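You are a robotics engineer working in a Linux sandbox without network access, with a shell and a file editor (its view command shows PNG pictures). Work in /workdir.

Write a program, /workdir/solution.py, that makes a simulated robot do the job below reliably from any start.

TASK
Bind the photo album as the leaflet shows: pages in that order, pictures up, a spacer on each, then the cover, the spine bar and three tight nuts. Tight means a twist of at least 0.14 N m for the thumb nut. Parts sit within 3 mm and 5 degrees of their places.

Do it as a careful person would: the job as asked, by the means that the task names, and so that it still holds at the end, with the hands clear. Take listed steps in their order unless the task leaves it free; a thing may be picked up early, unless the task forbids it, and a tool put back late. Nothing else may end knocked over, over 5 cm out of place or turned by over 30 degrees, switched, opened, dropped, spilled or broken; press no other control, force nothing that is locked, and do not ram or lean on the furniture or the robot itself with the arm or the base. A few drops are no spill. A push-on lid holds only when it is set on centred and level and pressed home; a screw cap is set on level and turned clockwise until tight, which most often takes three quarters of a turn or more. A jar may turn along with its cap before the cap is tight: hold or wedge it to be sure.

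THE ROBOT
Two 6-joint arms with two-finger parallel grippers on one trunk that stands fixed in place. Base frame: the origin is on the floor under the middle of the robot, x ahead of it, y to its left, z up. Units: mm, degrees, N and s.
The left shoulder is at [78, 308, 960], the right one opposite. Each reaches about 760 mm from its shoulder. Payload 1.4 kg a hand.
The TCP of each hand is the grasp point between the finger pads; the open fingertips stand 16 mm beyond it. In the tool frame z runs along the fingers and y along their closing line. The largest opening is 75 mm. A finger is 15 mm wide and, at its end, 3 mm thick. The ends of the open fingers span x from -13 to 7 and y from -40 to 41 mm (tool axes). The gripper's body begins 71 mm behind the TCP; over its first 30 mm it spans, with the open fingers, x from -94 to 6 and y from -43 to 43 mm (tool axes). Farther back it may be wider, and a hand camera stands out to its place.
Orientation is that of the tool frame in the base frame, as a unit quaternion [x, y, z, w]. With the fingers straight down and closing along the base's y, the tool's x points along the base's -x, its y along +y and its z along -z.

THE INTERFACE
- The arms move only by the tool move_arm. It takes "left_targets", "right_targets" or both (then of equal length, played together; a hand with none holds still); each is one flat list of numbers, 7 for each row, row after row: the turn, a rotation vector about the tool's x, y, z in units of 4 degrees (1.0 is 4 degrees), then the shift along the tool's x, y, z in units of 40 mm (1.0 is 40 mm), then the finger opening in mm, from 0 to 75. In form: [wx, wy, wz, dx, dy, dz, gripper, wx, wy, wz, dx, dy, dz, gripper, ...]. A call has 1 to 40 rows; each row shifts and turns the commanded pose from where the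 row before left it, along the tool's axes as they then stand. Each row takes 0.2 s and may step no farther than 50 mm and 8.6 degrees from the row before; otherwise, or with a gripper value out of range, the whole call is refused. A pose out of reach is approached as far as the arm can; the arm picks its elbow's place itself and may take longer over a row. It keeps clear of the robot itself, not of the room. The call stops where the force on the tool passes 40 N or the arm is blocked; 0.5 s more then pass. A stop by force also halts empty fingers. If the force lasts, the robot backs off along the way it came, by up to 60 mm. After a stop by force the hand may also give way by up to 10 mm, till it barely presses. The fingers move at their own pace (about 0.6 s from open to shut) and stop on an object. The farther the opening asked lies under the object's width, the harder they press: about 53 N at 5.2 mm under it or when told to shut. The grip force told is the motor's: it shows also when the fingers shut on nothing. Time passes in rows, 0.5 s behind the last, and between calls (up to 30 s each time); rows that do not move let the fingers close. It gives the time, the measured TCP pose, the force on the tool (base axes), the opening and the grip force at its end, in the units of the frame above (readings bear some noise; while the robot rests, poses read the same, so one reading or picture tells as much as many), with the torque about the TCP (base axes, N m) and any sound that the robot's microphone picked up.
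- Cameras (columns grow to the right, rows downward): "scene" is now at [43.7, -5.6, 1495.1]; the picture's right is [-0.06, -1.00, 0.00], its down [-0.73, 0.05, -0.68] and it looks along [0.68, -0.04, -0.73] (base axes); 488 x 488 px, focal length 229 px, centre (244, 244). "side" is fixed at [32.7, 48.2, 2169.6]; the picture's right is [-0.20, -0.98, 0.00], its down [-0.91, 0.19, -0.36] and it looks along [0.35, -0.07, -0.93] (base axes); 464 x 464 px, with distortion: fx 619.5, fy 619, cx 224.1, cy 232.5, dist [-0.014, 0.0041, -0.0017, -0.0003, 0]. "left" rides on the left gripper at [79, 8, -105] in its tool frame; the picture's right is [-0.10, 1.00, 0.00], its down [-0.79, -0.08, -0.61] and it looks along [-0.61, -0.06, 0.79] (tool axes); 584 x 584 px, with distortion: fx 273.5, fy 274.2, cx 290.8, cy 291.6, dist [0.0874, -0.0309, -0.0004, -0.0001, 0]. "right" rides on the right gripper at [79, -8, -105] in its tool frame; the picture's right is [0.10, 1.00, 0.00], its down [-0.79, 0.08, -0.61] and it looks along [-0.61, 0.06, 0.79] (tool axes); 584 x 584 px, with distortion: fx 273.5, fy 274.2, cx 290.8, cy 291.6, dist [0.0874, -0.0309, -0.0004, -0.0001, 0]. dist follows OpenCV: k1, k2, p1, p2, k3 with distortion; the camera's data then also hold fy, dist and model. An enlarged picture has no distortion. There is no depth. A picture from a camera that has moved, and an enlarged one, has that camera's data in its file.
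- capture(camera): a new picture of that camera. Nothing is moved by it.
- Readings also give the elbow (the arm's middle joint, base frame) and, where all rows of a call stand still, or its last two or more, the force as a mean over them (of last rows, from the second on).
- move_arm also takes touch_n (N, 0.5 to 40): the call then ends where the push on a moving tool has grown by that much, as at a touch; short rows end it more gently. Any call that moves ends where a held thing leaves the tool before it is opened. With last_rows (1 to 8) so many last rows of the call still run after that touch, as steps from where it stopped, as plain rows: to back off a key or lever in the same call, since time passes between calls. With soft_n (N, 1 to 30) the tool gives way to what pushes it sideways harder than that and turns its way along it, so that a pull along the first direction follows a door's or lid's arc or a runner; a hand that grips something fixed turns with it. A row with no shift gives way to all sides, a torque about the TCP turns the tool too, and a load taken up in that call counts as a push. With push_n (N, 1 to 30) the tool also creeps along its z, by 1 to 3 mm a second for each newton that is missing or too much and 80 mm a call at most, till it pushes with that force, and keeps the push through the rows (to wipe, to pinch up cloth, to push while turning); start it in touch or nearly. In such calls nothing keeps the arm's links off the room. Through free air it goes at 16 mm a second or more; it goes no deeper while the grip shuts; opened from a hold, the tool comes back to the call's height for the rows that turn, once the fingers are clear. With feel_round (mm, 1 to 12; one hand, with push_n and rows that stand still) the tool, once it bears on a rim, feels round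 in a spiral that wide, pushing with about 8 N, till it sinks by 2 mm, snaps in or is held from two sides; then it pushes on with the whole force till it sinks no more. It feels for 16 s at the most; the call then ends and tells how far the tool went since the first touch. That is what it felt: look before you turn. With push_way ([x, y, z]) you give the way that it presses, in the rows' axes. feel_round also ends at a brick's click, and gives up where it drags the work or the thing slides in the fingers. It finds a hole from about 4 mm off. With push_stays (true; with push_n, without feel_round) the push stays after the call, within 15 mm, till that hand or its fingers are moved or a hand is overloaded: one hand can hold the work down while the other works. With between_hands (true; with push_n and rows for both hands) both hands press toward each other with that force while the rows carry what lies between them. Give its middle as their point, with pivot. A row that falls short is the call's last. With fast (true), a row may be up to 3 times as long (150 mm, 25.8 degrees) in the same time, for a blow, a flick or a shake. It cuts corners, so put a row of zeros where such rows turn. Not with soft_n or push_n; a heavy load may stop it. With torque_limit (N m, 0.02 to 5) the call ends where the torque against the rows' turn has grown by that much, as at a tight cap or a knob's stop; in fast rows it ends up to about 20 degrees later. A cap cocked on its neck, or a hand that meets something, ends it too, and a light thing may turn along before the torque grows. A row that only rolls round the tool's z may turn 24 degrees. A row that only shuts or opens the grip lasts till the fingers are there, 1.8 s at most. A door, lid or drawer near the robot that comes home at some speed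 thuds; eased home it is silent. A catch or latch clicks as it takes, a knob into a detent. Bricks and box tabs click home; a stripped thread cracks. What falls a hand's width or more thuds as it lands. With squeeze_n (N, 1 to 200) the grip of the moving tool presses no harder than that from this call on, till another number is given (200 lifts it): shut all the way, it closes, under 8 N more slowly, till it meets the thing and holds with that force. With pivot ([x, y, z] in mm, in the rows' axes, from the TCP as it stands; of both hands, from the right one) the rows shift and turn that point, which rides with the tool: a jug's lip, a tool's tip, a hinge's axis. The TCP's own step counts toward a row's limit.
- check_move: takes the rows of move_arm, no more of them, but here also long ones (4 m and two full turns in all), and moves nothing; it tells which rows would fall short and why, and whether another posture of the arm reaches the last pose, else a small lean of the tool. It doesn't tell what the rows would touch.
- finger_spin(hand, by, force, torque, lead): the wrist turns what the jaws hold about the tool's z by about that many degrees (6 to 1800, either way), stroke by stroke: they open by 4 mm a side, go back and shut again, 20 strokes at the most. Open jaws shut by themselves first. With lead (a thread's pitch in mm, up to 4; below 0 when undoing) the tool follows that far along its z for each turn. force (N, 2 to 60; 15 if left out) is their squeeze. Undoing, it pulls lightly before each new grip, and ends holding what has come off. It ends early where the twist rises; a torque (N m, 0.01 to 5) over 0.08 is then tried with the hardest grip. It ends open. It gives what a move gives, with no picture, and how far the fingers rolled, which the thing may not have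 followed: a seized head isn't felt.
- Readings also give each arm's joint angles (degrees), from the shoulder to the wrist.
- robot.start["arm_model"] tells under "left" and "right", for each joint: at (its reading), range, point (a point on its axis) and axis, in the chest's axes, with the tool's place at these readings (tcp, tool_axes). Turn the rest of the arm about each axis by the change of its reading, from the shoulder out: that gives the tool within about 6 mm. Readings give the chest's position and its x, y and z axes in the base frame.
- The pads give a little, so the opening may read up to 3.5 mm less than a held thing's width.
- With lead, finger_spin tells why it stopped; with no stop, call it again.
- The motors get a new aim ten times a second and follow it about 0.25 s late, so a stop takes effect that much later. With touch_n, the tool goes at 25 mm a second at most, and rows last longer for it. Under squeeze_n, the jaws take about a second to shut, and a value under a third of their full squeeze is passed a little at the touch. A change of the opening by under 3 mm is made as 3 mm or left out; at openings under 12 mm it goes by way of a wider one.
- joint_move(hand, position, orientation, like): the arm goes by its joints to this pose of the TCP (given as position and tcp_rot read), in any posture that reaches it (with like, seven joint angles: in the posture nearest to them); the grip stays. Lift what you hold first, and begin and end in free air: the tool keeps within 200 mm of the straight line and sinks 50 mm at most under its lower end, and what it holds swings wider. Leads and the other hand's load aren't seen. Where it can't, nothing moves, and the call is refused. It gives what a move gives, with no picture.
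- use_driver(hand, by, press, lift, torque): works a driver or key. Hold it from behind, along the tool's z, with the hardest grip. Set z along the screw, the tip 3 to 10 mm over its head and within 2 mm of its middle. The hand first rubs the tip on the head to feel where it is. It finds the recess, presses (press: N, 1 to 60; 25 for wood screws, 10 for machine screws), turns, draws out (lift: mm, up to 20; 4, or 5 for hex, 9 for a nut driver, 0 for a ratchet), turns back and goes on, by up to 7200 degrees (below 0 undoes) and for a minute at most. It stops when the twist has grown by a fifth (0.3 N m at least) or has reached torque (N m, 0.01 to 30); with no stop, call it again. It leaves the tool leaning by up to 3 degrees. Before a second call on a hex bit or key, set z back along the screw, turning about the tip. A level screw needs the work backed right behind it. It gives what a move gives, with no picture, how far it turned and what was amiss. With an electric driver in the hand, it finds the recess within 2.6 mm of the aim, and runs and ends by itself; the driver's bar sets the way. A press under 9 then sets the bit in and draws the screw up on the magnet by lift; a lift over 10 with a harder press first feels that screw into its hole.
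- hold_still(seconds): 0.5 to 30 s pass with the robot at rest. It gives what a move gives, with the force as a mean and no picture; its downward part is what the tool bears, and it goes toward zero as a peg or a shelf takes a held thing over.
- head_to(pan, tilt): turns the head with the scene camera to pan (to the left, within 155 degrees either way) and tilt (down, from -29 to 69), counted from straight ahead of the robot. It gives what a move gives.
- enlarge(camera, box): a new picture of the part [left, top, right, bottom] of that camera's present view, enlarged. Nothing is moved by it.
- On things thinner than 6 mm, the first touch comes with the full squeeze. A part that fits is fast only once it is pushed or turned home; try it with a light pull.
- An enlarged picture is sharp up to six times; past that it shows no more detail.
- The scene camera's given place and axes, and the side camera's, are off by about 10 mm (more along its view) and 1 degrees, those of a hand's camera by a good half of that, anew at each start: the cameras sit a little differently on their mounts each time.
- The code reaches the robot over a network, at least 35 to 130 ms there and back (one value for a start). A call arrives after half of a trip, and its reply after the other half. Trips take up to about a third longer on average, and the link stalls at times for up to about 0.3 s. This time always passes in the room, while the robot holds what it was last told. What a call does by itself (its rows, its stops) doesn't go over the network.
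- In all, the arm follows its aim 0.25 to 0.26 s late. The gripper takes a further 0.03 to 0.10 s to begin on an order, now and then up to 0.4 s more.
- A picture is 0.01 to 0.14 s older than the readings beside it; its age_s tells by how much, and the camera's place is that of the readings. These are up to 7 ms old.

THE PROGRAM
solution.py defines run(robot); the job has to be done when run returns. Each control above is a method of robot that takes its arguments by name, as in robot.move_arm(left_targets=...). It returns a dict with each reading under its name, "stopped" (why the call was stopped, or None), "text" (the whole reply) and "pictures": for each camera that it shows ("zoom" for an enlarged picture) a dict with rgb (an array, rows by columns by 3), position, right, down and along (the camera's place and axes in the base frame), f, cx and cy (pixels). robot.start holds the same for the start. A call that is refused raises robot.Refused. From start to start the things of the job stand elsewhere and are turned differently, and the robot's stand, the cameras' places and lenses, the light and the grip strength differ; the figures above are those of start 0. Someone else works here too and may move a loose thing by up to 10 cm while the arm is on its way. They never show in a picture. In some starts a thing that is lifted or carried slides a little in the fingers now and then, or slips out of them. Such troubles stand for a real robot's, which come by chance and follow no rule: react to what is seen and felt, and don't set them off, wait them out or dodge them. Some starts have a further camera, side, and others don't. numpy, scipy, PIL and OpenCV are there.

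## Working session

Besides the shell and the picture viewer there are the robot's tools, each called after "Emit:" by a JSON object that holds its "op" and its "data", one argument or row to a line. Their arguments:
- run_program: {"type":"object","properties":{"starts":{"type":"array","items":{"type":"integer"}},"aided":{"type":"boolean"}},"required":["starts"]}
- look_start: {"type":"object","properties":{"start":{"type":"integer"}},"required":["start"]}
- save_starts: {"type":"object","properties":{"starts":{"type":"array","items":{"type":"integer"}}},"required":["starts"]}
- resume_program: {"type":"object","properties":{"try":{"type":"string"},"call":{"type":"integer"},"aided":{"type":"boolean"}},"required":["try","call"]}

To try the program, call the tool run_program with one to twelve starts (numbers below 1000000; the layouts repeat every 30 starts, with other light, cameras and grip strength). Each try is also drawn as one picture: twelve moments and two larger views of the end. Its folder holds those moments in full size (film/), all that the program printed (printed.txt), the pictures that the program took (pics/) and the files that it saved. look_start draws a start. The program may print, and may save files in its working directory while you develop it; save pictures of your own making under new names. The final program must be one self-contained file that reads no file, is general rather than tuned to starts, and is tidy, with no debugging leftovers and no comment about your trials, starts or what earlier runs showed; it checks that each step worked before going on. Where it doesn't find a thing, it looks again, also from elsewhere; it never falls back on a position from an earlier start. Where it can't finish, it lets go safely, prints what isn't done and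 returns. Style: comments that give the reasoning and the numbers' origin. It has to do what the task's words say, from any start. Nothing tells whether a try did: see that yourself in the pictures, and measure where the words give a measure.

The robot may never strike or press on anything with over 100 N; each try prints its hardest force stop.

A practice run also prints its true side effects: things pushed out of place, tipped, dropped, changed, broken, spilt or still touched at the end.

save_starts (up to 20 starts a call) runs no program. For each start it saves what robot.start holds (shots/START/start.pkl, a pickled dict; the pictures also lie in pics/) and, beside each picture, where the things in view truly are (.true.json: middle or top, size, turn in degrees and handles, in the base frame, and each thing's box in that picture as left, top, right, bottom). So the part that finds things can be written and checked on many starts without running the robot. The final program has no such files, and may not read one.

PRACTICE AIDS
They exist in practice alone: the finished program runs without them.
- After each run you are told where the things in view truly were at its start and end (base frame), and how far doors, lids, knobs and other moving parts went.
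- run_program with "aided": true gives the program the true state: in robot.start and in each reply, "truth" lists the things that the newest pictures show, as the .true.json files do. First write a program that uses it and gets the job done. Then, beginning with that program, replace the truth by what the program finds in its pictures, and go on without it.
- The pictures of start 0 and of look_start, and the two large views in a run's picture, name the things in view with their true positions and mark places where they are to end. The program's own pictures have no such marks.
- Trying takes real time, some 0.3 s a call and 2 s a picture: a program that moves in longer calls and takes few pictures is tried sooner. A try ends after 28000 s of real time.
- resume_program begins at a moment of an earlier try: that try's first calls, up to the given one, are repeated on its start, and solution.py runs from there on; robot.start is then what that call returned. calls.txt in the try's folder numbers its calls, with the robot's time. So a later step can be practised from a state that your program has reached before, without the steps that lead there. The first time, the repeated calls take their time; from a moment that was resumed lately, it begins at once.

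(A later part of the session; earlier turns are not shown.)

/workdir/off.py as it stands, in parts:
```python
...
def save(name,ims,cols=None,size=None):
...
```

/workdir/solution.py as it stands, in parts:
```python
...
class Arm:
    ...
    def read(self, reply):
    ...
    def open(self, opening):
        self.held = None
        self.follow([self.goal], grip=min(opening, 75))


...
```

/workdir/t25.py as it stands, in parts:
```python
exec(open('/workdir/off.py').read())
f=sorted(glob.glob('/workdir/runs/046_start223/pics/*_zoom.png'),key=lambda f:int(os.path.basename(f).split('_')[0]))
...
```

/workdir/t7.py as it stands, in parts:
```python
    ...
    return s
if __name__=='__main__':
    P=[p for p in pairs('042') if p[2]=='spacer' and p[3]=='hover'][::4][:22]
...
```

Emit:
{"op": "run_program", "data": {
  "starts": [224,225,226,227,228,229,230,232,233,236,241,242]
}}

```text
start 224: the program ran to its end; ended at 1814 s after 1186 calls; force stops 0; side effects: none; picture: runs/048_start224/film.png
truly, at the start (base frame, mm): purple album page middle [470.0, -295.0, 824.0], turned 90.0 degrees; spacer strip middle [480.0, 123.0, 756.0], turned -90.0 degrees; blue album page middle [470.0, -397.0, 824.0], turned 90.0 degrees; spacer strip middle [480.0, 167.0, 756.0], turned -90.0 degrees; green album page middle [470.0, -227.0, 824.0], turned 90.0 degrees; spacer strip middle [480.0, 211.0, 756.0], turned -90.0 degrees; yellow album page middle [470.0, -363.0, 824.0], turned 90.0 degrees; spacer strip middle [480.0, 255.0, 756.0], turned -90.0 degrees; orange album page middle [470.0, -431.0, 824.0], turned 90.0 degrees; spacer strip middle [480.0, 299.0, 756.0], turned -90.0 degrees; red album page middle [470.0, -261.0, 824.0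], turned 90.0 degrees; spacer strip middle [480.0, 343.0, 756.0], turned -90.0 degrees; album front cover middle [470.0, -330.0, 818.0], turned 90.0 degrees; spine bar middle [480.0, 387.0, 758.0], turned -90.0 degrees; thumb nut middle [330.0, 62.0, 747.0], turned -160.0 degrees; thumb nut middle [337.0, -140.0, 747.0], turned 67.0 degrees
truly, at the end (base frame, mm): purple album page middle [478.0, -40.0, 782.0], turned 180.0 degrees; spacer strip middle [543.0, -40.0, 783.0], turned 180.0 degrees; blue album page middle [478.0, -40.0, 787.0], turned 180.0 degrees; spacer strip middle [543.0, -40.0, 787.0], turned 180.0 degrees; green album page middle [478.0, -40.0, 792.0], turned 180.0 degrees; spacer strip middle [543.0, -40.0, 792.0], turned 180.0 degrees; yellow album page middle [478.0, -39.0, 798.0], turned 180.0 degrees; spacer strip middle [544.0, -40.0, 797.0], turned 180.0 degrees; orange album page middle [478.0, -39.0, 803.0], turned 180.0 degrees; spacer strip middle [544.0, -40.0, 802.0], turned 180.0 degrees; red album page middle [479.0, -39.0, 809.0], turned 180.0 degrees; spacer strip middle [544.0, -40.0, 806.0], turned 180.0 degrees; album front cover middle [485.0, -39.0, 814.0], turned 180.0 degrees; spine bar middle [545.0, -39.0, 816.0], turned 180.0 degrees; thumb nut middle [544.0, -40.0, 826.0], turned 0.0 degrees; thumb nut middle [544.0, -98.0, 827.0], turned 19.0 degrees
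The album is bound.

start 225: the program ran to its end; ended at 785 s after 432 calls; force stops 0; side effects: none; picture: runs/048_start225/film.png
truly, at the start (base frame, mm): purple album page middle [470.0, -295.0, 824.0], turned 90.0 degrees; spacer strip middle [480.0, 123.0, 756.0], turned -90.0 degrees; blue album page middle [470.0, -397.0, 824.0], turned 90.0 degrees; spacer strip middle [480.0, 167.0, 756.0], turned -90.0 degrees; green album page middle [470.0, -227.0, 824.0], turned 90.0 degrees; spacer strip middle [480.0, 211.0, 756.0], turned -90.0 degrees; yellow album page middle [470.0, -363.0, 824.0], turned 90.0 degrees; spacer strip middle [480.0, 255.0, 756.0], turned -90.0 degrees; orange album page middle [470.0, -431.0, 824.0], turned 90.0 degrees; spacer strip middle [480.0, 299.0, 756.0], turned -90.0 degrees; red album page middle [470.0, -261.0, 824.0], turned 90.0 degrees; spacer strip middle [480.0, 343.0, 756.0], turned -90.0 degrees; album front cover middle [470.0, -330.0, 818.0], turned 90.0 degrees; spine bar middle [480.0, 387.0, 758.0], turned -90.0 degrees; thumb nut middle [348.0, 301.0, 747.0], turned 97.0 degrees; thumb nut middle [583.0, 0.0, 747.0], turned 143.0 degrees
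truly, at the end (base frame, mm): purple album page middle [286.0, 5.0, 742.0], turned -101.0 degrees; spacer strip middle [480.0, 123.0, 756.0], turned -90.0 degrees; blue album page middle [470.0, -397.0, 824.0], turned 90.0 degrees; spacer strip middle [480.0, 167.0, 756.0], turned -90.0 degrees; green album page middle [470.0, -227.0, 824.0], turned 90.0 degrees; spacer strip middle [480.0, 211.0, 756.0], turned -90.0 degrees; yellow album page middle [470.0, -363.0, 824.0], turned 90.0 degrees; spacer strip middle [480.0, 255.0, 756.0], turned -90.0 degrees; orange album page middle [470.0, -431.0, 824.0], turned 90.0 degrees; spacer strip middle [480.0, 299.0, 756.0], turned -90.0 degrees; red album page middle [470.0, -261.0, 824.0], turned 90.0 degrees; spacer strip middle [480.0, 343.0, 756.0], turned -90.0 degrees; album front cover middle [470.0, -330.0, 818.0], turned 90.0 degrees; spine bar middle [480.0, 387.0, 758.0], turned -90.0 degrees; thumb nut middle [348.0, 301.0, 747.0], turned 97.0 degrees; thumb nut middle [581.0, 10.0, 747.0], turned 167.0 degrees
Trying again: the right arm was stopped.
Trying again: the left arm was stopped.
Trying again: the left hand has missed the nut.
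Trying again: the left hand has missed the nut.
Going on, though the left hand has missed the nut.
Trying again: the left hand has missed the page.
Trying again: the left hand has missed the page.
Trying again: the left hand has missed the page.
Trying again: the left hand has missed the page.
Giving up, as the left hand has missed the page. Not done: page (1 of 14 parts), spacer (2 of 14 parts), page (3 of 14 parts), spacer (4 of 14 parts), page (5 of 14 parts), spacer (6 of 14 parts), page (7 of 14 parts), spacer (8 of 14 parts), page (9 of 14 parts), spacer (10 of 14 parts), page (11 of 14 parts), spacer (12 of 14 parts), cover (13 of 14 parts), spine bar (14 of 14 parts), the right nut, the left nut, the middle nut, the last check of the nuts.

start 226: the program ran to its end; ended at 1745 s after 1161 calls; force stops 0; side effects: none; picture: runs/048_start226/film.png
truly, at the start (base frame, mm): purple album page middle [470.0, -145.0, 824.0], turned 90.0 degrees; spacer strip middle [480.0, 273.0, 756.0], turned -90.0 degrees; blue album page middle [470.0, -247.0, 824.0], turned 90.0 degrees; spacer strip middle [480.0, 317.0, 756.0], turned -90.0 degrees; green album page middle [470.0, -77.0, 824.0], turned 90.0 degrees; spacer strip middle [480.0, 361.0, 756.0], turned -90.0 degrees; yellow album page middle [470.0, -213.0, 824.0], turned 90.0 degrees; spacer strip middle [480.0, 405.0, 756.0], turned -90.0 degrees; orange album page middle [470.0, -281.0, 824.0], turned 90.0 degrees; spacer strip middle [480.0, 449.0, 756.0], turned -90.0 degrees; red album page middle [470.0, -111.0, 824.0], turned 90.0 degrees; spacer strip middle [480.0, 493.0, 756.0], turned -90.0 degrees; album front cover middle [470.0, -180.0, 818.0], turned 90.0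 degrees; spine bar middle [480.0, 537.0, 758.0], turned -90.0 degrees; thumb nut middle [416.0, 113.0, 747.0], turned -120.0 degrees; thumb nut middle [325.0, 4.0, 747.0], turned 61.0 degrees
truly, at the end (base frame, mm): purple album page middle [478.0, 111.0, 782.0], turned 180.0 degrees; spacer strip middle [545.0, 110.0, 783.0], turned 180.0 degrees; blue album page middle [478.0, 110.0, 787.0], turned 180.0 degrees; spacer strip middle [544.0, 110.0, 788.0], turned -180.0 degrees; green album page middle [478.0, 110.0, 792.0], turned 180.0 degrees; spacer strip middle [544.0, 110.0, 792.0], turned 180.0 degrees; yellow album page middle [478.0, 110.0, 798.0], turned 180.0 degrees; spacer strip middle [544.0, 109.0, 797.0], turned 180.0 degrees; orange album page middle [478.0, 111.0, 803.0], turned 180.0 degrees; spacer strip middle [544.0, 110.0, 802.0], turned 180.0 degrees; red album page middle [478.0, 111.0, 809.0], turned 180.0 degrees; spacer strip middle [544.0, 110.0, 807.0], turned 180.0 degrees; album front cover middle [486.0, 111.0, 814.0], turned 180.0 degrees; spine bar middle [545.0, 110.0, 816.0], turned 0.0 degrees; thumb nut middle [544.0, 110.0, 826.0], turned 142.0 degrees; thumb nut middle [544.0, 52.0, 827.0], turned 104.0 degrees
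Trying again: the spine bar has slipped from the left hand.
The album is bound.

start 227: the program ran to its end; ended at 1957 s after 1289 calls; force stops 0; side effects: none; picture: runs/048_start227/film.png
truly, at the start (base frame, mm): purple album page middle [520.0, -245.0, 824.0], turned 90.0 degrees; spacer strip middle [530.0, 173.0, 756.0], turned -90.0 degrees; blue album page middle [520.0, -347.0, 824.0], turned 90.0 degrees; spacer strip middle [530.0, 217.0, 756.0], turned -90.0 degrees; green album page middle [520.0, -177.0, 824.0], turned 90.0 degrees; spacer strip middle [530.0, 261.0, 756.0], turned -90.0 degrees; yellow album page middle [520.0, -313.0, 824.0], turned 90.0 degrees; spacer strip middle [530.0, 305.0, 756.0], turned -90.0 degrees; orange album page middle [520.0, -381.0, 824.0], turned 90.0 degrees; spacer strip middle [530.0, 349.0, 756.0], turned -90.0 degrees; red album page middle [520.0, -211.0, 824.0], turned 90.0 degrees; spacer strip middle [530.0, 393.0, 756.0], turned -90.0 degrees; album front cover middle [520.0, -280.0, 818.0], turned 90.0 degrees; spine bar middle [530.0, 437.0, 758.0], turned -90.0 degrees; thumb nut middle [357.0, 139.0, 747.0], turned -63.0 degrees; thumb nut middle [401.0, 293.0, 747.0], turned 179.0 degrees
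truly, at the end (base frame, mm): purple album page middle [528.0, 11.0, 782.0], turned 180.0 degrees; spacer strip middle [594.0, 10.0, 783.0], turned 180.0 degrees; blue album page middle [528.0, 11.0, 787.0], turned 180.0 degrees; spacer strip middle [594.0, 9.0, 787.0], turned 180.0 degrees; green album page middle [528.0, 11.0, 791.0], turned 180.0 degrees; spacer strip middle [594.0, 9.0, 792.0], turned 180.0 degrees; yellow album page middle [528.0, 11.0, 797.0], turned 180.0 degrees; spacer strip middle [594.0, 11.0, 797.0], turned 180.0 degrees; orange album page middle [528.0, 11.0, 802.0], turned 180.0 degrees; spacer strip middle [594.0, 9.0, 802.0], turned 180.0 degrees; red album page middle [529.0, 11.0, 808.0], turned 180.0 degrees; spacer strip middle [595.0, 10.0, 807.0], turned 180.0 degrees; album front cover middle [536.0, 11.0, 813.0], turned 180.0 degrees; spine bar middle [595.0, 11.0, 816.0], turned 180.0 degrees; thumb nut middle [594.0, -48.0, 827.0], turned -94.0 degrees; thumb nut middle [595.0, 68.0, 826.0], turned 95.0 degrees
Trying again: the spacer has slipped from the left hand.
Trying again: a nut cannot be gripped on its post.
The album is bound.

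start 228: the program ran to its end; ended at 1813 s after 1123 calls; force stops 0; side effects: none; picture: runs/048_start228/film.png
truly, at the start (base frame, mm): purple album page middle [470.0, -195.0, 824.0], turned 90.0 degrees; spacer strip middle [480.0, 223.0, 756.0], turned -90.0 degrees; blue album page middle [470.0, -297.0, 824.0], turned 90.0 degrees; spacer strip middle [480.0, 267.0, 756.0], turned -90.0 degrees; green album page middle [470.0, -127.0, 824.0], turned 90.0 degrees; spacer strip middle [480.0, 311.0, 756.0], turned -90.0 degrees; yellow album page middle [470.0, -263.0, 824.0], turned 90.0 degrees; spacer strip middle [480.0, 355.0, 756.0], turned -90.0 degrees; orange album page middle [470.0, -331.0, 824.0], turned 90.0 degrees; spacer strip middle [480.0, 399.0, 756.0], turned -90.0 degrees; red album page middle [470.0, -161.0, 824.0], turned 90.0 degrees; spacer strip middle [480.0, 443.0, 756.0], turned -90.0 degrees; album front cover middle [470.0, -230.0, 818.0], turned 90.0 degrees; spine bar middle [480.0, 487.0, 758.0], turned -90.0 degrees; thumb nut middle [367.0, 68.0, 747.0], turned 51.0 degrees; thumb nut middle [271.0, 128.0, 747.0], turned 78.0 degrees
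truly, at the end (base frame, mm): purple album page middle [478.0, 61.0, 782.0], turned 180.0 degrees; spacer strip middle [543.0, 60.0, 783.0], turned 180.0 degrees; blue album page middle [478.0, 61.0, 787.0], turned 180.0 degrees; spacer strip middle [543.0, 60.0, 788.0], turned 180.0 degrees; green album page middle [478.0, 61.0, 792.0], turned 180.0 degrees; spacer strip middle [543.0, 60.0, 792.0], turned 180.0 degrees; yellow album page middle [478.0, 61.0, 798.0], turned 180.0 degrees; spacer strip middle [544.0, 60.0, 797.0], turned 180.0 degrees; orange album page middle [478.0, 61.0, 803.0], turned 180.0 degrees; spacer strip middle [544.0, 60.0, 802.0], turned 180.0 degrees; red album page middle [479.0, 61.0, 809.0], turned -180.0 degrees; spacer strip middle [544.0, 60.0, 807.0], turned 179.0 degrees; album front cover middle [486.0, 61.0, 814.0], turned 180.0 degrees; spine bar middle [545.0, 61.0, 816.0], turned 180.0 degrees; thumb nut middle [544.0, 2.0, 827.0], turned 68.0 degrees; thumb nut middle [544.0, 60.0, 826.0], turned 11.0 degrees
Trying again: a nut is not where it should be.
The album is bound.

start 229: the program ran to its end; ended at 1772 s after 1128 calls; force stops 0; side effects: none; picture: runs/048_start229/film.png
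truly, at the start (base frame, mm): purple album page middle [470.0, -145.0, 824.0], turned 90.0 degrees; spacer strip middle [480.0, 273.0, 756.0], turned -90.0 degrees; blue album page middle [470.0, -247.0, 824.0], turned 90.0 degrees; spacer strip middle [480.0, 317.0, 756.0], turned -90.0 degrees; green album page middle [470.0, -77.0, 824.0], turned 90.0 degrees; spacer strip middle [480.0, 361.0, 756.0], turned -90.0 degrees; yellow album page middle [470.0, -213.0, 824.0], turned 90.0 degrees; spacer strip middle [480.0, 405.0, 756.0], turned -90.0 degrees; orange album page middle [470.0, -281.0, 824.0], turned 90.0 degrees; spacer strip middle [480.0, 449.0, 756.0], turned -90.0 degrees; red album page middle [470.0, -111.0, 824.0], turned 90.0 degrees; spacer strip middle [480.0, 493.0, 756.0], turned -90.0 degrees; album front cover middle [470.0, -180.0, 818.0], turned 90.0 degrees; spine bar middle [480.0, 537.0, 758.0], turned -90.0 degrees; thumb nut middle [386.0, 178.0, 747.0], turned -74.0 degrees; thumb nut middle [316.0, 38.0, 747.0], turned 62.0 degrees
truly, at the end (base frame, mm): purple album page middle [478.0, 110.0, 782.0], turned 180.0 degrees; spacer strip middle [544.0, 109.0, 783.0], turned 180.0 degrees; blue album page middle [478.0, 110.0, 787.0], turned 180.0 degrees; spacer strip middle [543.0, 109.0, 788.0], turned 180.0 degrees; green album page middle [478.0, 110.0, 792.0], turned 180.0 degrees; spacer strip middle [543.0, 110.0, 792.0], turned 180.0 degrees; yellow album page middle [478.0, 110.0, 798.0], turned 180.0 degrees; spacer strip middle [543.0, 109.0, 797.0], turned 180.0 degrees; orange album page middle [478.0, 110.0, 803.0], turned 180.0 degrees; spacer strip middle [543.0, 109.0, 802.0], turned 180.0 degrees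; red album page middle [478.0, 110.0, 809.0], turned 180.0 degrees; spacer strip middle [544.0, 109.0, 807.0], turned 179.0 degrees; album front cover middle [485.0, 111.0, 814.0], turned 180.0 degrees; spine bar middle [545.0, 110.0, 816.0], turned 180.0 degrees; thumb nut middle [544.0, 52.0, 827.0], turned -72.0 degrees; thumb nut middle [544.0, 168.0, 826.0], turned -2.0 degrees
The album is bound.

start 230: the program ran to its end; ended at 2181 s after 1365 calls; force stops 0; side effects: none; picture: runs/048_start230/film.png
truly, at the start (base frame, mm): purple album page middle [520.0, -295.0, 824.0], turned 90.0 degrees; spacer strip middle [530.0, 123.0, 756.0], turned -90.0 degrees; blue album page middle [520.0, -397.0, 824.0], turned 90.0 degrees; spacer strip middle [530.0, 167.0, 756.0], turned -90.0 degrees; green album page middle [520.0, -227.0, 824.0], turned 90.0 degrees; spacer strip middle [530.0, 211.0, 756.0], turned -90.0 degrees; yellow album page middle [520.0, -363.0, 824.0], turned 90.0 degrees; spacer strip middle [530.0, 255.0, 756.0], turned -90.0 degrees; orange album page middle [520.0, -431.0, 824.0], turned 90.0 degrees; spacer strip middle [530.0, 299.0, 756.0], turned -90.0 degrees; red album page middle [520.0, -261.0, 824.0], turned 90.0 degrees; spacer strip middle [530.0, 343.0, 756.0], turned -90.0 degrees; album front cover middle [520.0, -330.0, 818.0], turned 90.0 degrees; spine bar middle [530.0, 387.0, 758.0], turned -90.0 degrees; thumb nut middle [391.0, 143.0, 747.0], turned -119.0 degrees; thumb nut middle [347.0, -42.0, 747.0], turned -90.0 degrees
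truly, at the end (base frame, mm): purple album page middle [528.0, -40.0, 782.0], turned 180.0 degrees; spacer strip middle [594.0, -40.0, 783.0], turned 180.0 degrees; blue album page middle [528.0, -40.0, 787.0], turned 180.0 degrees; spacer strip middle [594.0, -40.0, 787.0], turned 180.0 degrees; green album page middle [528.0, -40.0, 792.0], turned 180.0 degrees; spacer strip middle [594.0, -40.0, 792.0], turned 180.0 degrees; yellow album page middle [528.0, -40.0, 797.0], turned 180.0 degrees; spacer strip middle [594.0, -41.0, 797.0], turned 180.0 degrees; orange album page middle [528.0, -40.0, 803.0], turned 180.0 degrees; spacer strip middle [594.0, -41.0, 802.0], turned 180.0 degrees; red album page middle [529.0, -39.0, 809.0], turned 180.0 degrees; spacer strip middle [595.0, -40.0, 806.0], turned 180.0 degrees; album front cover middle [536.0, -39.0, 814.0], turned 180.0 degrees; spine bar middle [595.0, -40.0, 816.0], turned 180.0 degrees; thumb nut middle [594.0, -40.0, 826.0], turned 36.0 degrees; thumb nut middle [594.0, -98.0, 827.0], turned -128.0 degrees
Trying again: a nut is not where it should be.
The album is bound.

start 232: the program ran to its end; ended at 868 s after 672 calls; force stops 0; side effects: none; picture: runs/048_start232/film.png
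truly, at the start (base frame, mm): purple album page middle [520.0, -295.0, 824.0], turned 90.0 degrees; spacer strip middle [530.0, 123.0, 756.0], turned -90.0 degrees; blue album page middle [520.0, -397.0, 824.0], turned 90.0 degrees; spacer strip middle [530.0, 167.0, 756.0], turned -90.0 degrees; green album page middle [520.0, -227.0, 824.0], turned 90.0 degrees; spacer strip middle [530.0, 211.0, 756.0], turned -90.0 degrees; yellow album page middle [520.0, -363.0, 824.0], turned 90.0 degrees; spacer strip middle [530.0, 255.0, 756.0], turned -90.0 degrees; orange album page middle [520.0, -431.0, 824.0], turned 90.0 degrees; spacer strip middle [530.0, 299.0, 756.0], turned -90.0 degrees; red album page middle [520.0, -261.0, 824.0], turned 90.0 degrees; spacer strip middle [530.0, 343.0, 756.0], turned -90.0 degrees; album front cover middle [520.0, -330.0, 818.0], turned 90.0 degrees; spine bar middle [530.0, 387.0, 758.0], turned -90.0 degrees; thumb nut middle [328.0, 233.0, 747.0], turned -136.0 degrees; thumb nut middle [471.0, -89.0, 747.0], turned 175.0 degrees
truly, at the end (base frame, mm): purple album page middle [527.0, -39.0, 782.0], turned -180.0 degrees; spacer strip middle [593.0, -39.0, 783.0], turned -180.0 degrees; blue album page middle [527.0, -39.0, 787.0], turned 180.0 degrees; spacer strip middle [594.0, -40.0, 788.0], turned 180.0 degrees; green album page middle [528.0, -39.0, 792.0], turned -180.0 degrees; spacer strip middle [593.0, -39.0, 793.0], turned -180.0 degrees; yellow album page middle [528.0, -40.0, 797.0], turned -180.0 degrees; spacer strip middle [593.0, -40.0, 798.0], turned -180.0 degrees; orange album page middle [528.0, -39.0, 802.0], turned -180.0 degrees; spacer strip middle [594.0, -40.0, 803.0], turned -180.0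 degrees; red album page middle [528.0, -40.0, 807.0], turned -180.0 degrees; spacer strip middle [350.0, -191.0, 741.0], turned 180.0 degrees; album front cover middle [520.0, -330.0, 818.0], turned 90.0 degrees; spine bar middle [530.0, 387.0, 758.0], turned -90.0 degrees; thumb nut middle [328.0, 233.0, 747.0], turned -136.0 degrees; thumb nut middle [356.0, 133.0, 747.0], turned -167.0 degrees
Trying again: the page has slipped from the right hand.
Trying again: the left arm cannot reach far enough.
Trying again: the left arm cannot reach far enough.
Trying again: the left arm cannot reach far enough.
Trying again: the left arm cannot reach far enough.
Giving up, as the left arm cannot reach far enough. Not done: spacer (12 of 14 parts), cover (13 of 14 parts), spine bar (14 of 14 parts), the right nut, the left nut, the middle nut, the last check of the nuts.

start 233: the program ran to its end; ended at 1882 s after 1151 calls; force stops 0; side effects: none; picture: runs/048_start233/film.png
truly, at the start (base frame, mm): purple album page middle [420.0, -195.0, 824.0], turned 90.0 degrees; spacer strip middle [430.0, 223.0, 756.0], turned -90.0 degrees; blue album page middle [420.0, -297.0, 824.0], turned 90.0 degrees; spacer strip middle [430.0, 267.0, 756.0], turned -90.0 degrees; green album page middle [420.0, -127.0, 824.0], turned 90.0 degrees; spacer strip middle [430.0, 311.0, 756.0], turned -90.0 degrees; yellow album page middle [420.0, -263.0, 824.0], turned 90.0 degrees; spacer strip middle [430.0, 355.0, 756.0], turned -90.0 degrees; orange album page middle [420.0, -331.0, 824.0], turned 90.0 degrees; spacer strip middle [430.0, 399.0, 756.0], turned -90.0 degrees; red album page middle [420.0, -161.0, 824.0], turned 90.0 degrees; spacer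 strip middle [430.0, 443.0, 756.0], turned -90.0 degrees; album front cover middle [420.0, -230.0, 818.0], turned 90.0 degrees; spine bar middle [430.0, 487.0, 758.0], turned -90.0 degrees; thumb nut middle [204.0, 292.0, 747.0], turned 83.0 degrees; thumb nut middle [266.0, 46.0, 747.0], turned -132.0 degrees
truly, at the end (base frame, mm): purple album page middle [428.0, 61.0, 782.0], turned 180.0 degrees; spacer strip middle [494.0, 60.0, 783.0], turned 180.0 degrees; blue album page middle [428.0, 60.0, 787.0], turned 180.0 degrees; spacer strip middle [494.0, 59.0, 787.0], turned 180.0 degrees; green album page middle [428.0, 60.0, 792.0], turned 180.0 degrees; spacer strip middle [494.0, 59.0, 792.0], turned 180.0 degrees; yellow album page middle [428.0, 60.0, 798.0], turned 180.0 degrees; spacer strip middle [494.0, 60.0, 797.0], turned 180.0 degrees; orange album page middle [428.0, 60.0, 803.0], turned 180.0 degrees; spacer strip middle [494.0, 60.0, 802.0], turned 180.0 degrees; red album page middle [428.0, 60.0, 809.0], turned 180.0 degrees; spacer strip middle [494.0, 60.0, 806.0], turned 180.0 degrees; album front cover middle [435.0, 61.0, 814.0], turned 180.0 degrees; spine bar middle [495.0, 60.0, 816.0], turned 180.0 degrees; thumb nut middle [494.0, 60.0, 826.0], turned -98.0 degrees; thumb nut middle [494.0, 118.0, 826.0], turned 168.0 degrees
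The album is bound.

start 236: the program ran to its end; ended at 1986 s after 1318 calls; force stops 0; side effects: none; picture: runs/048_start236/film.png
truly, at the start (base frame, mm): purple album page middle [520.0, -295.0, 824.0], turned 90.0 degrees; spacer strip middle [530.0, 123.0, 756.0], turned -90.0 degrees; blue album page middle [520.0, -397.0, 824.0], turned 90.0 degrees; spacer strip middle [530.0, 167.0, 756.0], turned -90.0 degrees; green album page middle [520.0, -227.0, 824.0], turned 90.0 degrees; spacer strip middle [530.0, 211.0, 756.0], turned -90.0 degrees; yellow album page middle [520.0, -363.0, 824.0], turned 90.0 degrees; spacer strip middle [530.0, 255.0, 756.0], turned -90.0 degrees; orange album page middle [520.0, -431.0, 824.0], turned 90.0 degrees; spacer strip middle [530.0, 299.0, 756.0], turned -90.0 degrees; red album page middle [520.0, -261.0, 824.0], turned 90.0 degrees; spacer strip middle [530.0, 343.0, 756.0], turned -90.0 degrees; album front cover middle [520.0, -330.0, 818.0], turned 90.0 degrees; spine bar middle [530.0, 387.0, 758.0], turned -90.0 degrees; thumb nut middle [443.0, 54.0, 747.0], turned 46.0 degrees; thumb nut middle [404.0, 111.0, 747.0], turned 139.0 degrees
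truly, at the end (base frame, mm): purple album page middle [528.0, -39.0, 782.0], turned 180.0 degrees; spacer strip middle [594.0, -40.0, 783.0], turned 180.0 degrees; blue album page middle [528.0, -39.0, 787.0], turned 180.0 degrees; spacer strip middle [594.0, -41.0, 788.0], turned 180.0 degrees; green album page middle [528.0, -39.0, 792.0], turned 180.0 degrees; spacer strip middle [594.0, -40.0, 792.0], turned 180.0 degrees; yellow album page middle [528.0, -40.0, 798.0], turned 180.0 degrees; spacer strip middle [594.0, -40.0, 797.0], turned 180.0 degrees; orange album page middle [529.0, -40.0, 803.0], turned -180.0 degrees; spacer strip middle [595.0, -40.0, 802.0], turned 180.0 degrees; red album page middle [530.0, -39.0, 809.0], turned 180.0 degrees; spacer strip middle [595.0, -41.0, 806.0], turned 180.0 degrees; album front cover middle [536.0, -39.0, 814.0], turned 180.0 degrees; spine bar middle [595.0, -40.0, 816.0], turned 180.0 degrees; thumb nut middle [595.0, 18.0, 826.0], turned -28.0 degrees; thumb nut middle [595.0, -40.0, 826.0], turned -34.0 degrees
The album is bound.

start 241: the simulator could not run this start; take another

start 242: the program ran to its end; ended at 1744 s after 1077 calls; force stops 0; side effects: none; picture: runs/048_start242/film.png
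truly, at the start (base frame, mm): purple album page middle [420.0, -245.0, 824.0], turned 90.0 degrees; spacer strip middle [430.0, 173.0, 756.0], turned -90.0 degrees; blue album page middle [420.0, -347.0, 824.0], turned 90.0 degrees; spacer strip middle [430.0, 217.0, 756.0], turned -90.0 degrees; green album page middle [420.0, -177.0, 824.0], turned 90.0 degrees; spacer strip middle [430.0, 261.0, 756.0], turned -90.0 degrees; yellow album page middle [420.0, -313.0, 824.0], turned 90.0 degrees; spacer strip middle [430.0, 305.0, 756.0], turned -90.0 degrees; orange album page middle [420.0, -381.0, 824.0], turned 90.0 degrees; spacer strip middle [430.0, 349.0, 756.0], turned -90.0 degrees; red album page middle [420.0, -211.0, 824.0], turned 90.0 degrees; spacer strip middle [430.0, 393.0, 756.0], turned -90.0 degrees; album front cover middle [420.0, -280.0, 818.0], turned 90.0 degrees; spine bar middle [430.0, 437.0, 758.0], turned -90.0 degrees; thumb nut middle [302.0, 213.0, 747.0], turned -160.0 degrees; thumb nut middle [330.0, 101.0, 747.0], turned -69.0 degrees
truly, at the end (base frame, mm): purple album page middle [428.0, 11.0, 782.0], turned -180.0 degrees; spacer strip middle [493.0, 10.0, 783.0], turned -180.0 degrees; blue album page middle [428.0, 11.0, 787.0], turned -180.0 degrees; spacer strip middle [493.0, 10.0, 788.0], turned -180.0 degrees; green album page middle [428.0, 11.0, 792.0], turned -180.0 degrees; spacer strip middle [493.0, 10.0, 792.0], turned -180.0 degrees; yellow album page middle [428.0, 11.0, 797.0], turned -180.0 degrees; spacer strip middle [493.0, 10.0, 797.0], turned -180.0 degrees; orange album page middle [428.0, 11.0, 803.0], turned -180.0 degrees; spacer strip middle [494.0, 11.0, 802.0], turned -180.0 degrees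; red album page middle [428.0, 11.0, 808.0], turned -180.0 degrees; spacer strip middle [494.0, 10.0, 807.0], turned 180.0 degrees; album front cover middle [435.0, 11.0, 814.0], turned -180.0 degrees; spine bar middle [495.0, 11.0, 816.0], turned 180.0 degrees; thumb nut middle [494.0, 68.0, 826.0], turned 119.0 degrees; thumb nut middle [494.0, -48.0, 827.0], turned -96.0 degrees
The album is bound.
```

```bash
cd /workdir; cp solution.py solution_048.py; cp -r src src_bak_048; rm -f v/m.png; cat > t26.py <<'E'
exec(open('/workdir/off.py').read())
def zooms(run):
    f=sorted(glob.glob('/workdir/runs/%s/pics/*_zoom.png'%run),key=lambda f:int(os.path.basename(f).split('_')[0]))
    L=[l.split() for l in open('/workdir/runs/%s/calls.txt'%run)]
    return dict(zip([int(l[0]) for l in L if l[3]=='enlarge'],f)),L
if __name__=='__main__':
    Z,L=zooms(sys.argv[1])
    if len(sys.argv)==4:
        print(' '.join('%s:%s:%s'%(l[0],l[1],l[3][:4]) for l in L[int(sys.argv[2]):int(sys.argv[3])]))
    else:
        ims=[]
        for n in map(int,sys.argv[4:]):
            im=np.array(Image.open(Z[n]).convert('RGB')); im=np.clip(im*min(2.2,225/np.percentile(im,99)),0,255).astype(np.uint8); cv2.putText(im,str(n),(8,40),0,1.3,(255,255,0),3); ims.append(im)
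        save('m',ims,int(sys.argv[3]),int(sys.argv[2]))
E
python t26.py 048_start225 40 330; grep -v -E ' s (move_arm|hold_still|enlarge|capture|head_to)$' runs/048_start225/calls.txt | head
```

```text
41:48.1:move 42:49.1:hold 43:49.2:enla 44:51.1:move 45:52.2:hold 46:52.2:enla 47:59.4:move 48:59.4:enla 49:59.5:enla 50:59.5:enla 51:59.6:enla 52:59.6:enla 53:60.6:enla 54:60.7:enla 55:60.8:enla 56:67.0:move 57:68.0:hold 58:68.0:capt 59:69.1:enla 60:69.1:enla 61:69.2:enla 62:69.2:enla 63:69.3:enla 64:70.3:enla 65:78.7:move 66:85.6:move 67:86.6:hold 68:86.7:capt 69:87.7:enla 70:87.7:enla 71:87.8:enla 72:87.8:enla 73:87.9:enla 74:88.8:enla 75:96.9:move 76:102.1:move 77:103.2:hold 78:103.2:capt 79:105.2:hold 80:105.2:enla 81:111.7:move 82:140.7:move 83:141.8:hold 84:141.8:enla 85:142.9:move 86:143.7:move 87:144.4:move 88:145.2:move 89:145.9:move 90:146.7:move 91:148.0:move 92:148.7:move 93:150.5:move 94:151.6:hold 95:152.3:move 96:153.4:move 97:154.6:move 98:155.8:move 99:156.7:move 100:157.8:move 101:158.8:move 102:159.7:move 103:166.2:move 104:166.2:enla 105:166.3:enla 106:166.3:enla 107:166.4:enla 108:166.4:enla 109:167.3:enla 110:167.3:enla 111:173.5:move 112:174.5:hold 113:174.5:capt 114:175.4:enla 115:175.5:enla 116:175.5:enla 117:175.6:enla 118:175.6:enla 119:184.3:move 120:191.1:move 121:192.1:hold 122:192.2:capt 123:193.0:enla 124:193.1:enla 125:193.1:enla 126:193.2:enla 127:193.2:enla 128:201.8:move 129:207.2:move 130:208.2:hold 131:208.2:capt 132:210.1:hold 133:210.1:enla 134:216.6:move 135:243.2:move 136:244.3:hold 137:245.0:move 138:247.2:move 139:253.4:move 140:253.5:enla 141:253.5:enla 142:253.6:enla 143:253.6:enla 144:253.7:enla 145:254.5:enla 146:254.6:enla 147:260.7:move 148:261.7:hold 149:261.8:capt 150:262.6:enla 151:262.7:enla 152:262.7:enla 153:262.8:enla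 154:262.8:enla 155:271.4:move 156:278.1:move 157:279.2:hold 158:279.2:capt 159:280.1:enla 160:280.1:enla 161:280.1:enla 162:280.2:enla 163:280.2:enla 164:288.8:move 165:294.1:move 166:295.1:hold 167:295.1:capt 168:297.1:hold 169:297.1:enla 170:303.6:move 171:330.0:move 172:331.0:hold 173:331.0:enla 174:332.0:move 175:333.2:move 176:334.1:move 177:335.1:move 178:336.0:move 179:337.0:move 180:338.3:move 181:339.3:move 182:340.2:move 183:341.1:move 184:342.1:move 185:342.8:move 186:344.8:move 187:345.7:move 188:347.3:move 189:348.6:move 190:350.2:move 191:356.8:move 192:356.8:enla 193:356.9:enla 194:356.9:enla 195:357.0:enla 196:357.0:enla 197:357.8:enla 198:357.9:enla 199:363.3:move 200:364.4:hold 201:364.4:capt 202:365.3:enla 203:365.3:enla 204:365.4:enla 205:365.4:enla 206:365.5:enla 207:374.1:move 208:380.8:move 209:381.9:hold 210:381.9:capt 211:382.8:enla 212:382.8:enla 213:382.9:enla 214:382.9:enla 215:383.0:enla 216:391.5:move 217:396.8:move 218:397.8:hold 219:397.8:capt 220:399.7:hold 221:399.7:enla 222:406.2:move 223:432.7:move 224:433.7:hold 225:434.0:enla 226:435.1:move 227:436.0:move 228:437.0:move 229:438.0:move 230:439.0:move 231:440.0:move 232:441.4:move 233:442.3:move 234:443.2:move 235:444.2:move 236:445.1:move 237:446.1:move 238:448.2:move 239:449.2:move 240:450.8:move 241:452.1:move 242:453.7:move 243:459.9:move 244:460.0:enla 245:460.0:enla 246:460.1:enla 247:460.1:enla 248:460.1:enla 249:461.0:enla 250:461.1:enla 251:466.5:move 252:467.5:hold 253:467.6:capt 254:468.4:enla 255:468.5:enla 256:468.6:enla 257:468.6:enla 258:468.6:enla 259:477.2:move 260:484.1:move 261:485.1:hold 262:485.1:capt 263:486.0:enla 264:486.0:enla 265:486.1:enla 266:486.1:enla 267:486.2:enla 268:494.7:move 269:499.9:move 270:501.0:hold 271:501.0:capt 272:502.9:hold 273:502.9:enla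 274:509.5:move 275:536.1:move 276:537.1:hold 277:537.1:enla 278:538.1:move 279:539.3:move 280:540.5:move 281:541.6:move 282:542.5:move 283:543.5:move 284:544.8:move 285:545.8:move 286:546.9:move 287:547.8:move 288:548.9:move 289:549.8:move 290:551.8:move 291:552.7:move 292:554.5:move 293:556.0:move 294:562.2:move 295:562.3:enla 296:566.4:move 297:567.5:hold 298:567.5:enla 299:568.6:move 300:569.3:move 301:570.1:move 302:570.8:move 303:572.1:move 304:572.9:move 305:573.8:move 306:579.4:move 307:582.4:move 308:582.5:enla 309:588.4:move 310:589.5:hold 311:590.5:hold 312:590.6:enla 313:591.6:move 314:592.5:move 315:593.5:move 316:594.4:move 317:595.3:move 318:596.3:move 319:597.6:move 320:598.6:move 321:599.5:move 322:600.5:move 323:601.4:move 324:602.4:move 325:603.3:move 326:604.2:move 327:605.6:move 328:606.9:move 329:612.5:move 330:613.3:move
```

View /workdir/runs/048_start225/film.png

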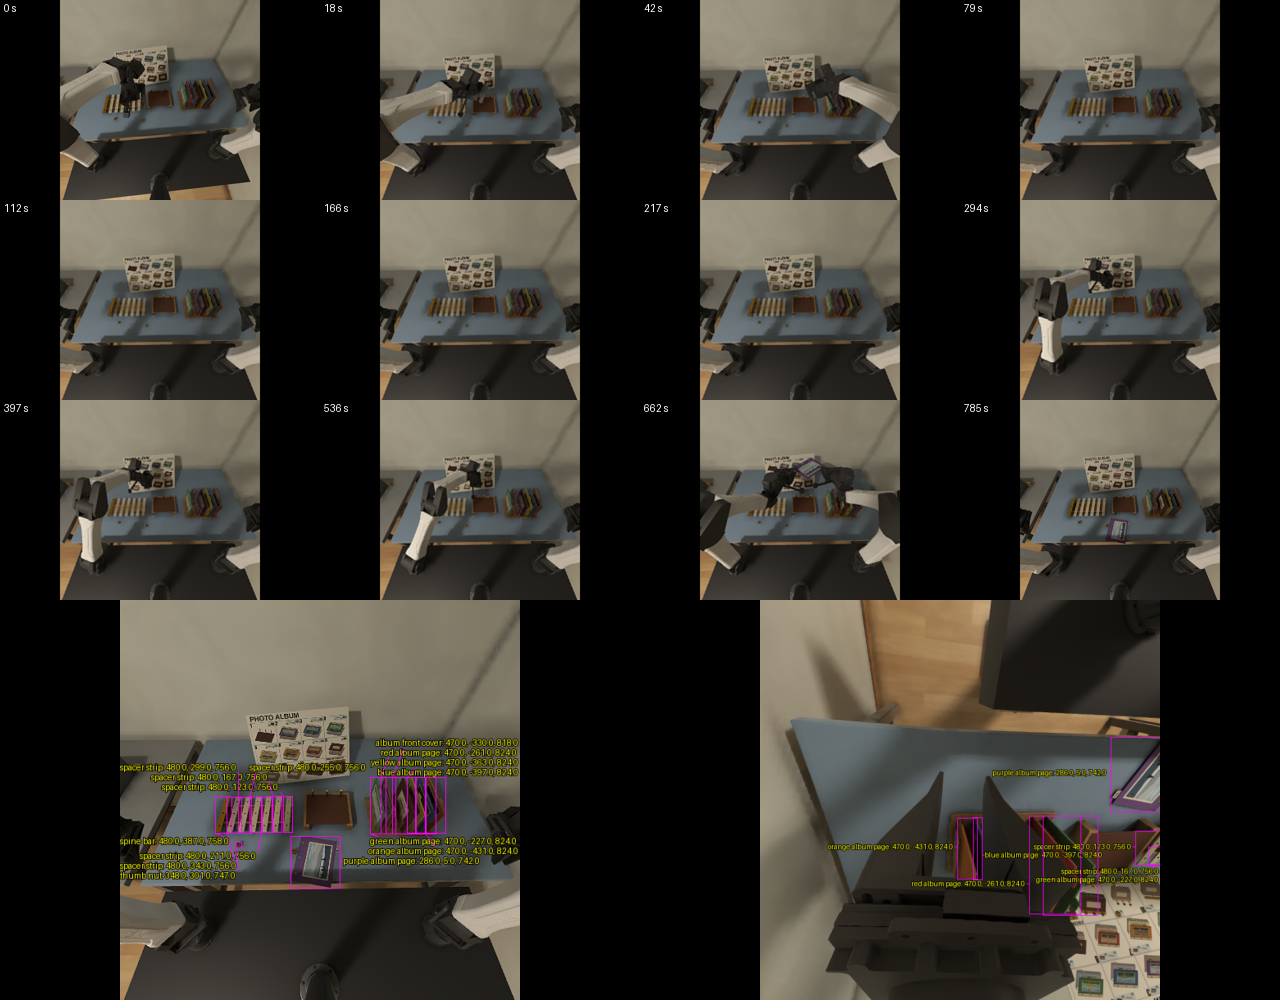

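```bash
cd /workdir; python t26.py 048_start232 590 672; cat src/dev.py | head -60; grep -h -o -E "^TEXT [0-9]+ [a-z_]+ .*" runs/0[34]*/log.txt | sed -E 's/TEXT [0-9]+ //; s/[0-9.]+/N/g' | cut -c1-260 | sort | uniq -c | sort -rn | head -20
```

```text
591:756.9:enla 592:760.6:move 593:762.4:move 594:763.4:move 595:764.2:move 596:765.4:move 597:766.5:move 598:767.5:move 599:774.2:move 600:774.3:enla 601:774.3:enla 602:774.4:enla 603:774.5:enla 604:774.5:enla 605:776.9:enla 606:777.2:enla 607:777.2:enla 608:777.3:enla 609:777.4:enla 610:777.5:enla 611:784.8:move 612:785.9:hold 613:785.9:enla 614:787.0:move 615:787.8:move 616:788.6:move 617:789.3:move 618:790.1:move 619:791.5:move 620:793.3:move 621:795.0:move 622:799.6:move 623:800.7:hold 624:800.8:enla 625:800.9:enla 626:802.2:move 627:806.3:move 628:808.0:move 629:809.0:move 630:809.8:move 631:811.0:move 632:812.1:move 633:813.3:move 634:819.9:move 635:820.0:enla 636:820.0:enla 637:820.1:enla 638:820.1:enla 639:820.2:enla 640:822.6:enla 641:822.9:enla 642:822.9:enla 643:823.0:enla 644:823.1:enla 645:823.2:enla 646:830.4:move 647:831.5:hold 648:831.5:enla 649:832.6:move 650:833.4:move 651:834.1:move 652:834.9:move 653:835.7:move 654:836.5:move 655:837.9:move 656:838.6:move 657:839.4:move 658:841.4:move 659:843.1:move 660:847.8:move 661:848.8:hold 662:848.9:enla 663:849.0:enla 664:850.4:move 665:854.4:move 666:856.2:move 667:857.1:move 668:857.9:move 669:859.1:move 670:860.1:move 671:861.2:move 672:867.9:move
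import builtins, pickle, io, time, traceback, base64, os
np.set_printoptions(precision=2, suppress=True, linewidth=200)
_SEEN = {}; _LOG = open("log.txt", "w"); _N = [0]; _CALLS = [0]; _DUMP = [1]; _T0 = time.time()
def log(*a):
    builtins.print(*a, file=_LOG, flush=True)
def dump(tag, view, things=()):
    _N[0] += 1
    log('    #', _N[0], tag)
    if _DUMP[0]:
        d = dict(rgb=cv2.imencode('.jpg', view.rgb, [cv2.IMWRITE_JPEG_QUALITY, 97, cv2.IMWRITE_JPEG_SAMPLING_FACTOR, cv2.IMWRITE_JPEG_SAMPLING_FACTOR_444])[1], f=view.f, c=view.c, dist=view.dist, T=view.T, balls=view.balls, screens=view.screens, things=list(things), tag=tag)
        open('d%03d.pkl' % _N[0], 'wb').write(freeze(d))
class Proxy:
    def __init__(s, robot): s.r = robot; s.start = robot.start; s.Refused = robot.Refused
    def __getattr__(s, name):
        def call(**kw):
            _CALLS[0] += 1
            s.last = getattr(s.r, name)(**kw)
            odd = [l for l in s.last.get('text', '').splitlines() if not l.startswith(('clock', 'left_', 'right_', 'chest', 'head ', 'truth', 'Picture'))]
            odd = [l for l in odd if not any(w in l for w in ('times;', 'taken', 'joints allow'))]
            odd = [l for l in odd if _SEEN.setdefault(l[:12], [0]).append(0) or len(_SEEN[l[:12]]) < 4 or 'ound' in l or 'thud' in l or 'click' in l]
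            if odd: log('TEXT', _CALLS[0], name, [l[:200] for l in odd])
            return s.last
        return call
def freeze(obj):
    names = {id(v): k for k, v in globals().items() if isinstance(v, (Shape, type)) and getattr(v, '__module__', None) == Shape.__module__}
    class P(pickle.Pickler):
        def persistent_id(s, o):
            if isinstance(o, Proxy): return 'robot'
            if isinstance(o, Camera): return 'camera ' + o.name
            return names.get(id(o))
    b = io.BytesIO(); P(b).dump(obj); return b.getvalue()
def thaw(data, robot=None):
    class U(pickle.Unpickler):
        def persistent_load(s, k):
            if k == 'robot': return robot
            if k.startswith('camera '): return None
            return globals()[k]
    return U(io.BytesIO(data)).load()
def checkpoint(tag, *state):
    log('CHECKPOINT', tag, 'call', _CALLS[0], 'real', round(time.time() - _T0))
    b = state[0]
    for a in b.arms: a.reply = {k: v for k, v in a.reply.items() if k not in ('pictures', 'truth')}
    lenses = {n: (c.lens.f, c.lens.c, c.lens.dist, c.lens.size) for n, c in b.cameras.items()}
    open('cp_%s.pkl' % tag, 'wb').write(freeze((_CALLS[0], lenses, state)))
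def restore(robot):
    _CALLS[0], lenses, state = thaw(base64.b64decode(RESUME), robot)
    b = state[0]
    for n, (f, c, dist, size) in lenses.items():
        cam = Camera.__new__(Camera); cam.robot, cam.name = robot, n
        cam.lens = View(dict(rgb=np.zeros((size, size, 3), np.uint8), f=f[0], fy=f[1], cx=c[0] + .5, cy=c[1] + .5, dist=dist), np.eye(4))
        b.cameras[n] = cam
    return state
def truth(bench, arm, nut):
    if 'truth' in bench.robot.start:
        bench.look(arm, nut.middle, margin=12)
        log('  TRUTH', [(t['centre'], t['yaw'], t['tilt']) for t in bench.robot.last.get('truth', []) if 'nut' in t['name']])
def verify(bench):
    if 'truth' not in bench.robot.start: return
    for k in (1, 0, 2):
        nut = bench.mounted[k]; arm, first, last = best_sweep(bench, POSTS[k], nut, 50)
    603 enlarge ['N times; it has an f, cx and cy of its own']
     39 move_arm ['stopped in row N (right hand): the torque grew by the amount asked; the commanded pose is now the measured one']
     24 move_arm ['stopped in row N (left hand): the torque grew by the amount asked; the commanded pose is now the measured one']
     24 move_arm ["left joints allow a turn about the tool's z of: [N, -N]"]
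     24 capture ['taken']
     19 move_arm ["right joints allow a turn about the tool's z of: [N, -N]"]
      4 move_arm ['stopped in row N (right hand): the held thing left the tool; the commanded pose is now the measured one']
      3 move_arm ['stopped in row N (left hand): the held thing left the tool; the commanded pose is now the measured one']
      3 move_arm ["right joints allow a turn about the tool's z of: [N, -N]", 'the right forearm leant on something, up to N N']
      3 head_to ['the right forearm leant on something, up to N N']
      2 move_arm ["right hand out of reach, approached as far as the arm can: row N (row N: the arm would meet the robot's body; short by N mm and N degrees)"]
      2 move_arm ["left hand out of reach, approached as far as the arm can: row N (row N: the arm would meet the robot's body; short by N mm and N degrees)"]
      1 move_arm ['stops so far: N', 'stopped in row N (right hand): the arm was blocked; the commanded pose is now the measured one']
      1 move_arm ['heard: thud']
```

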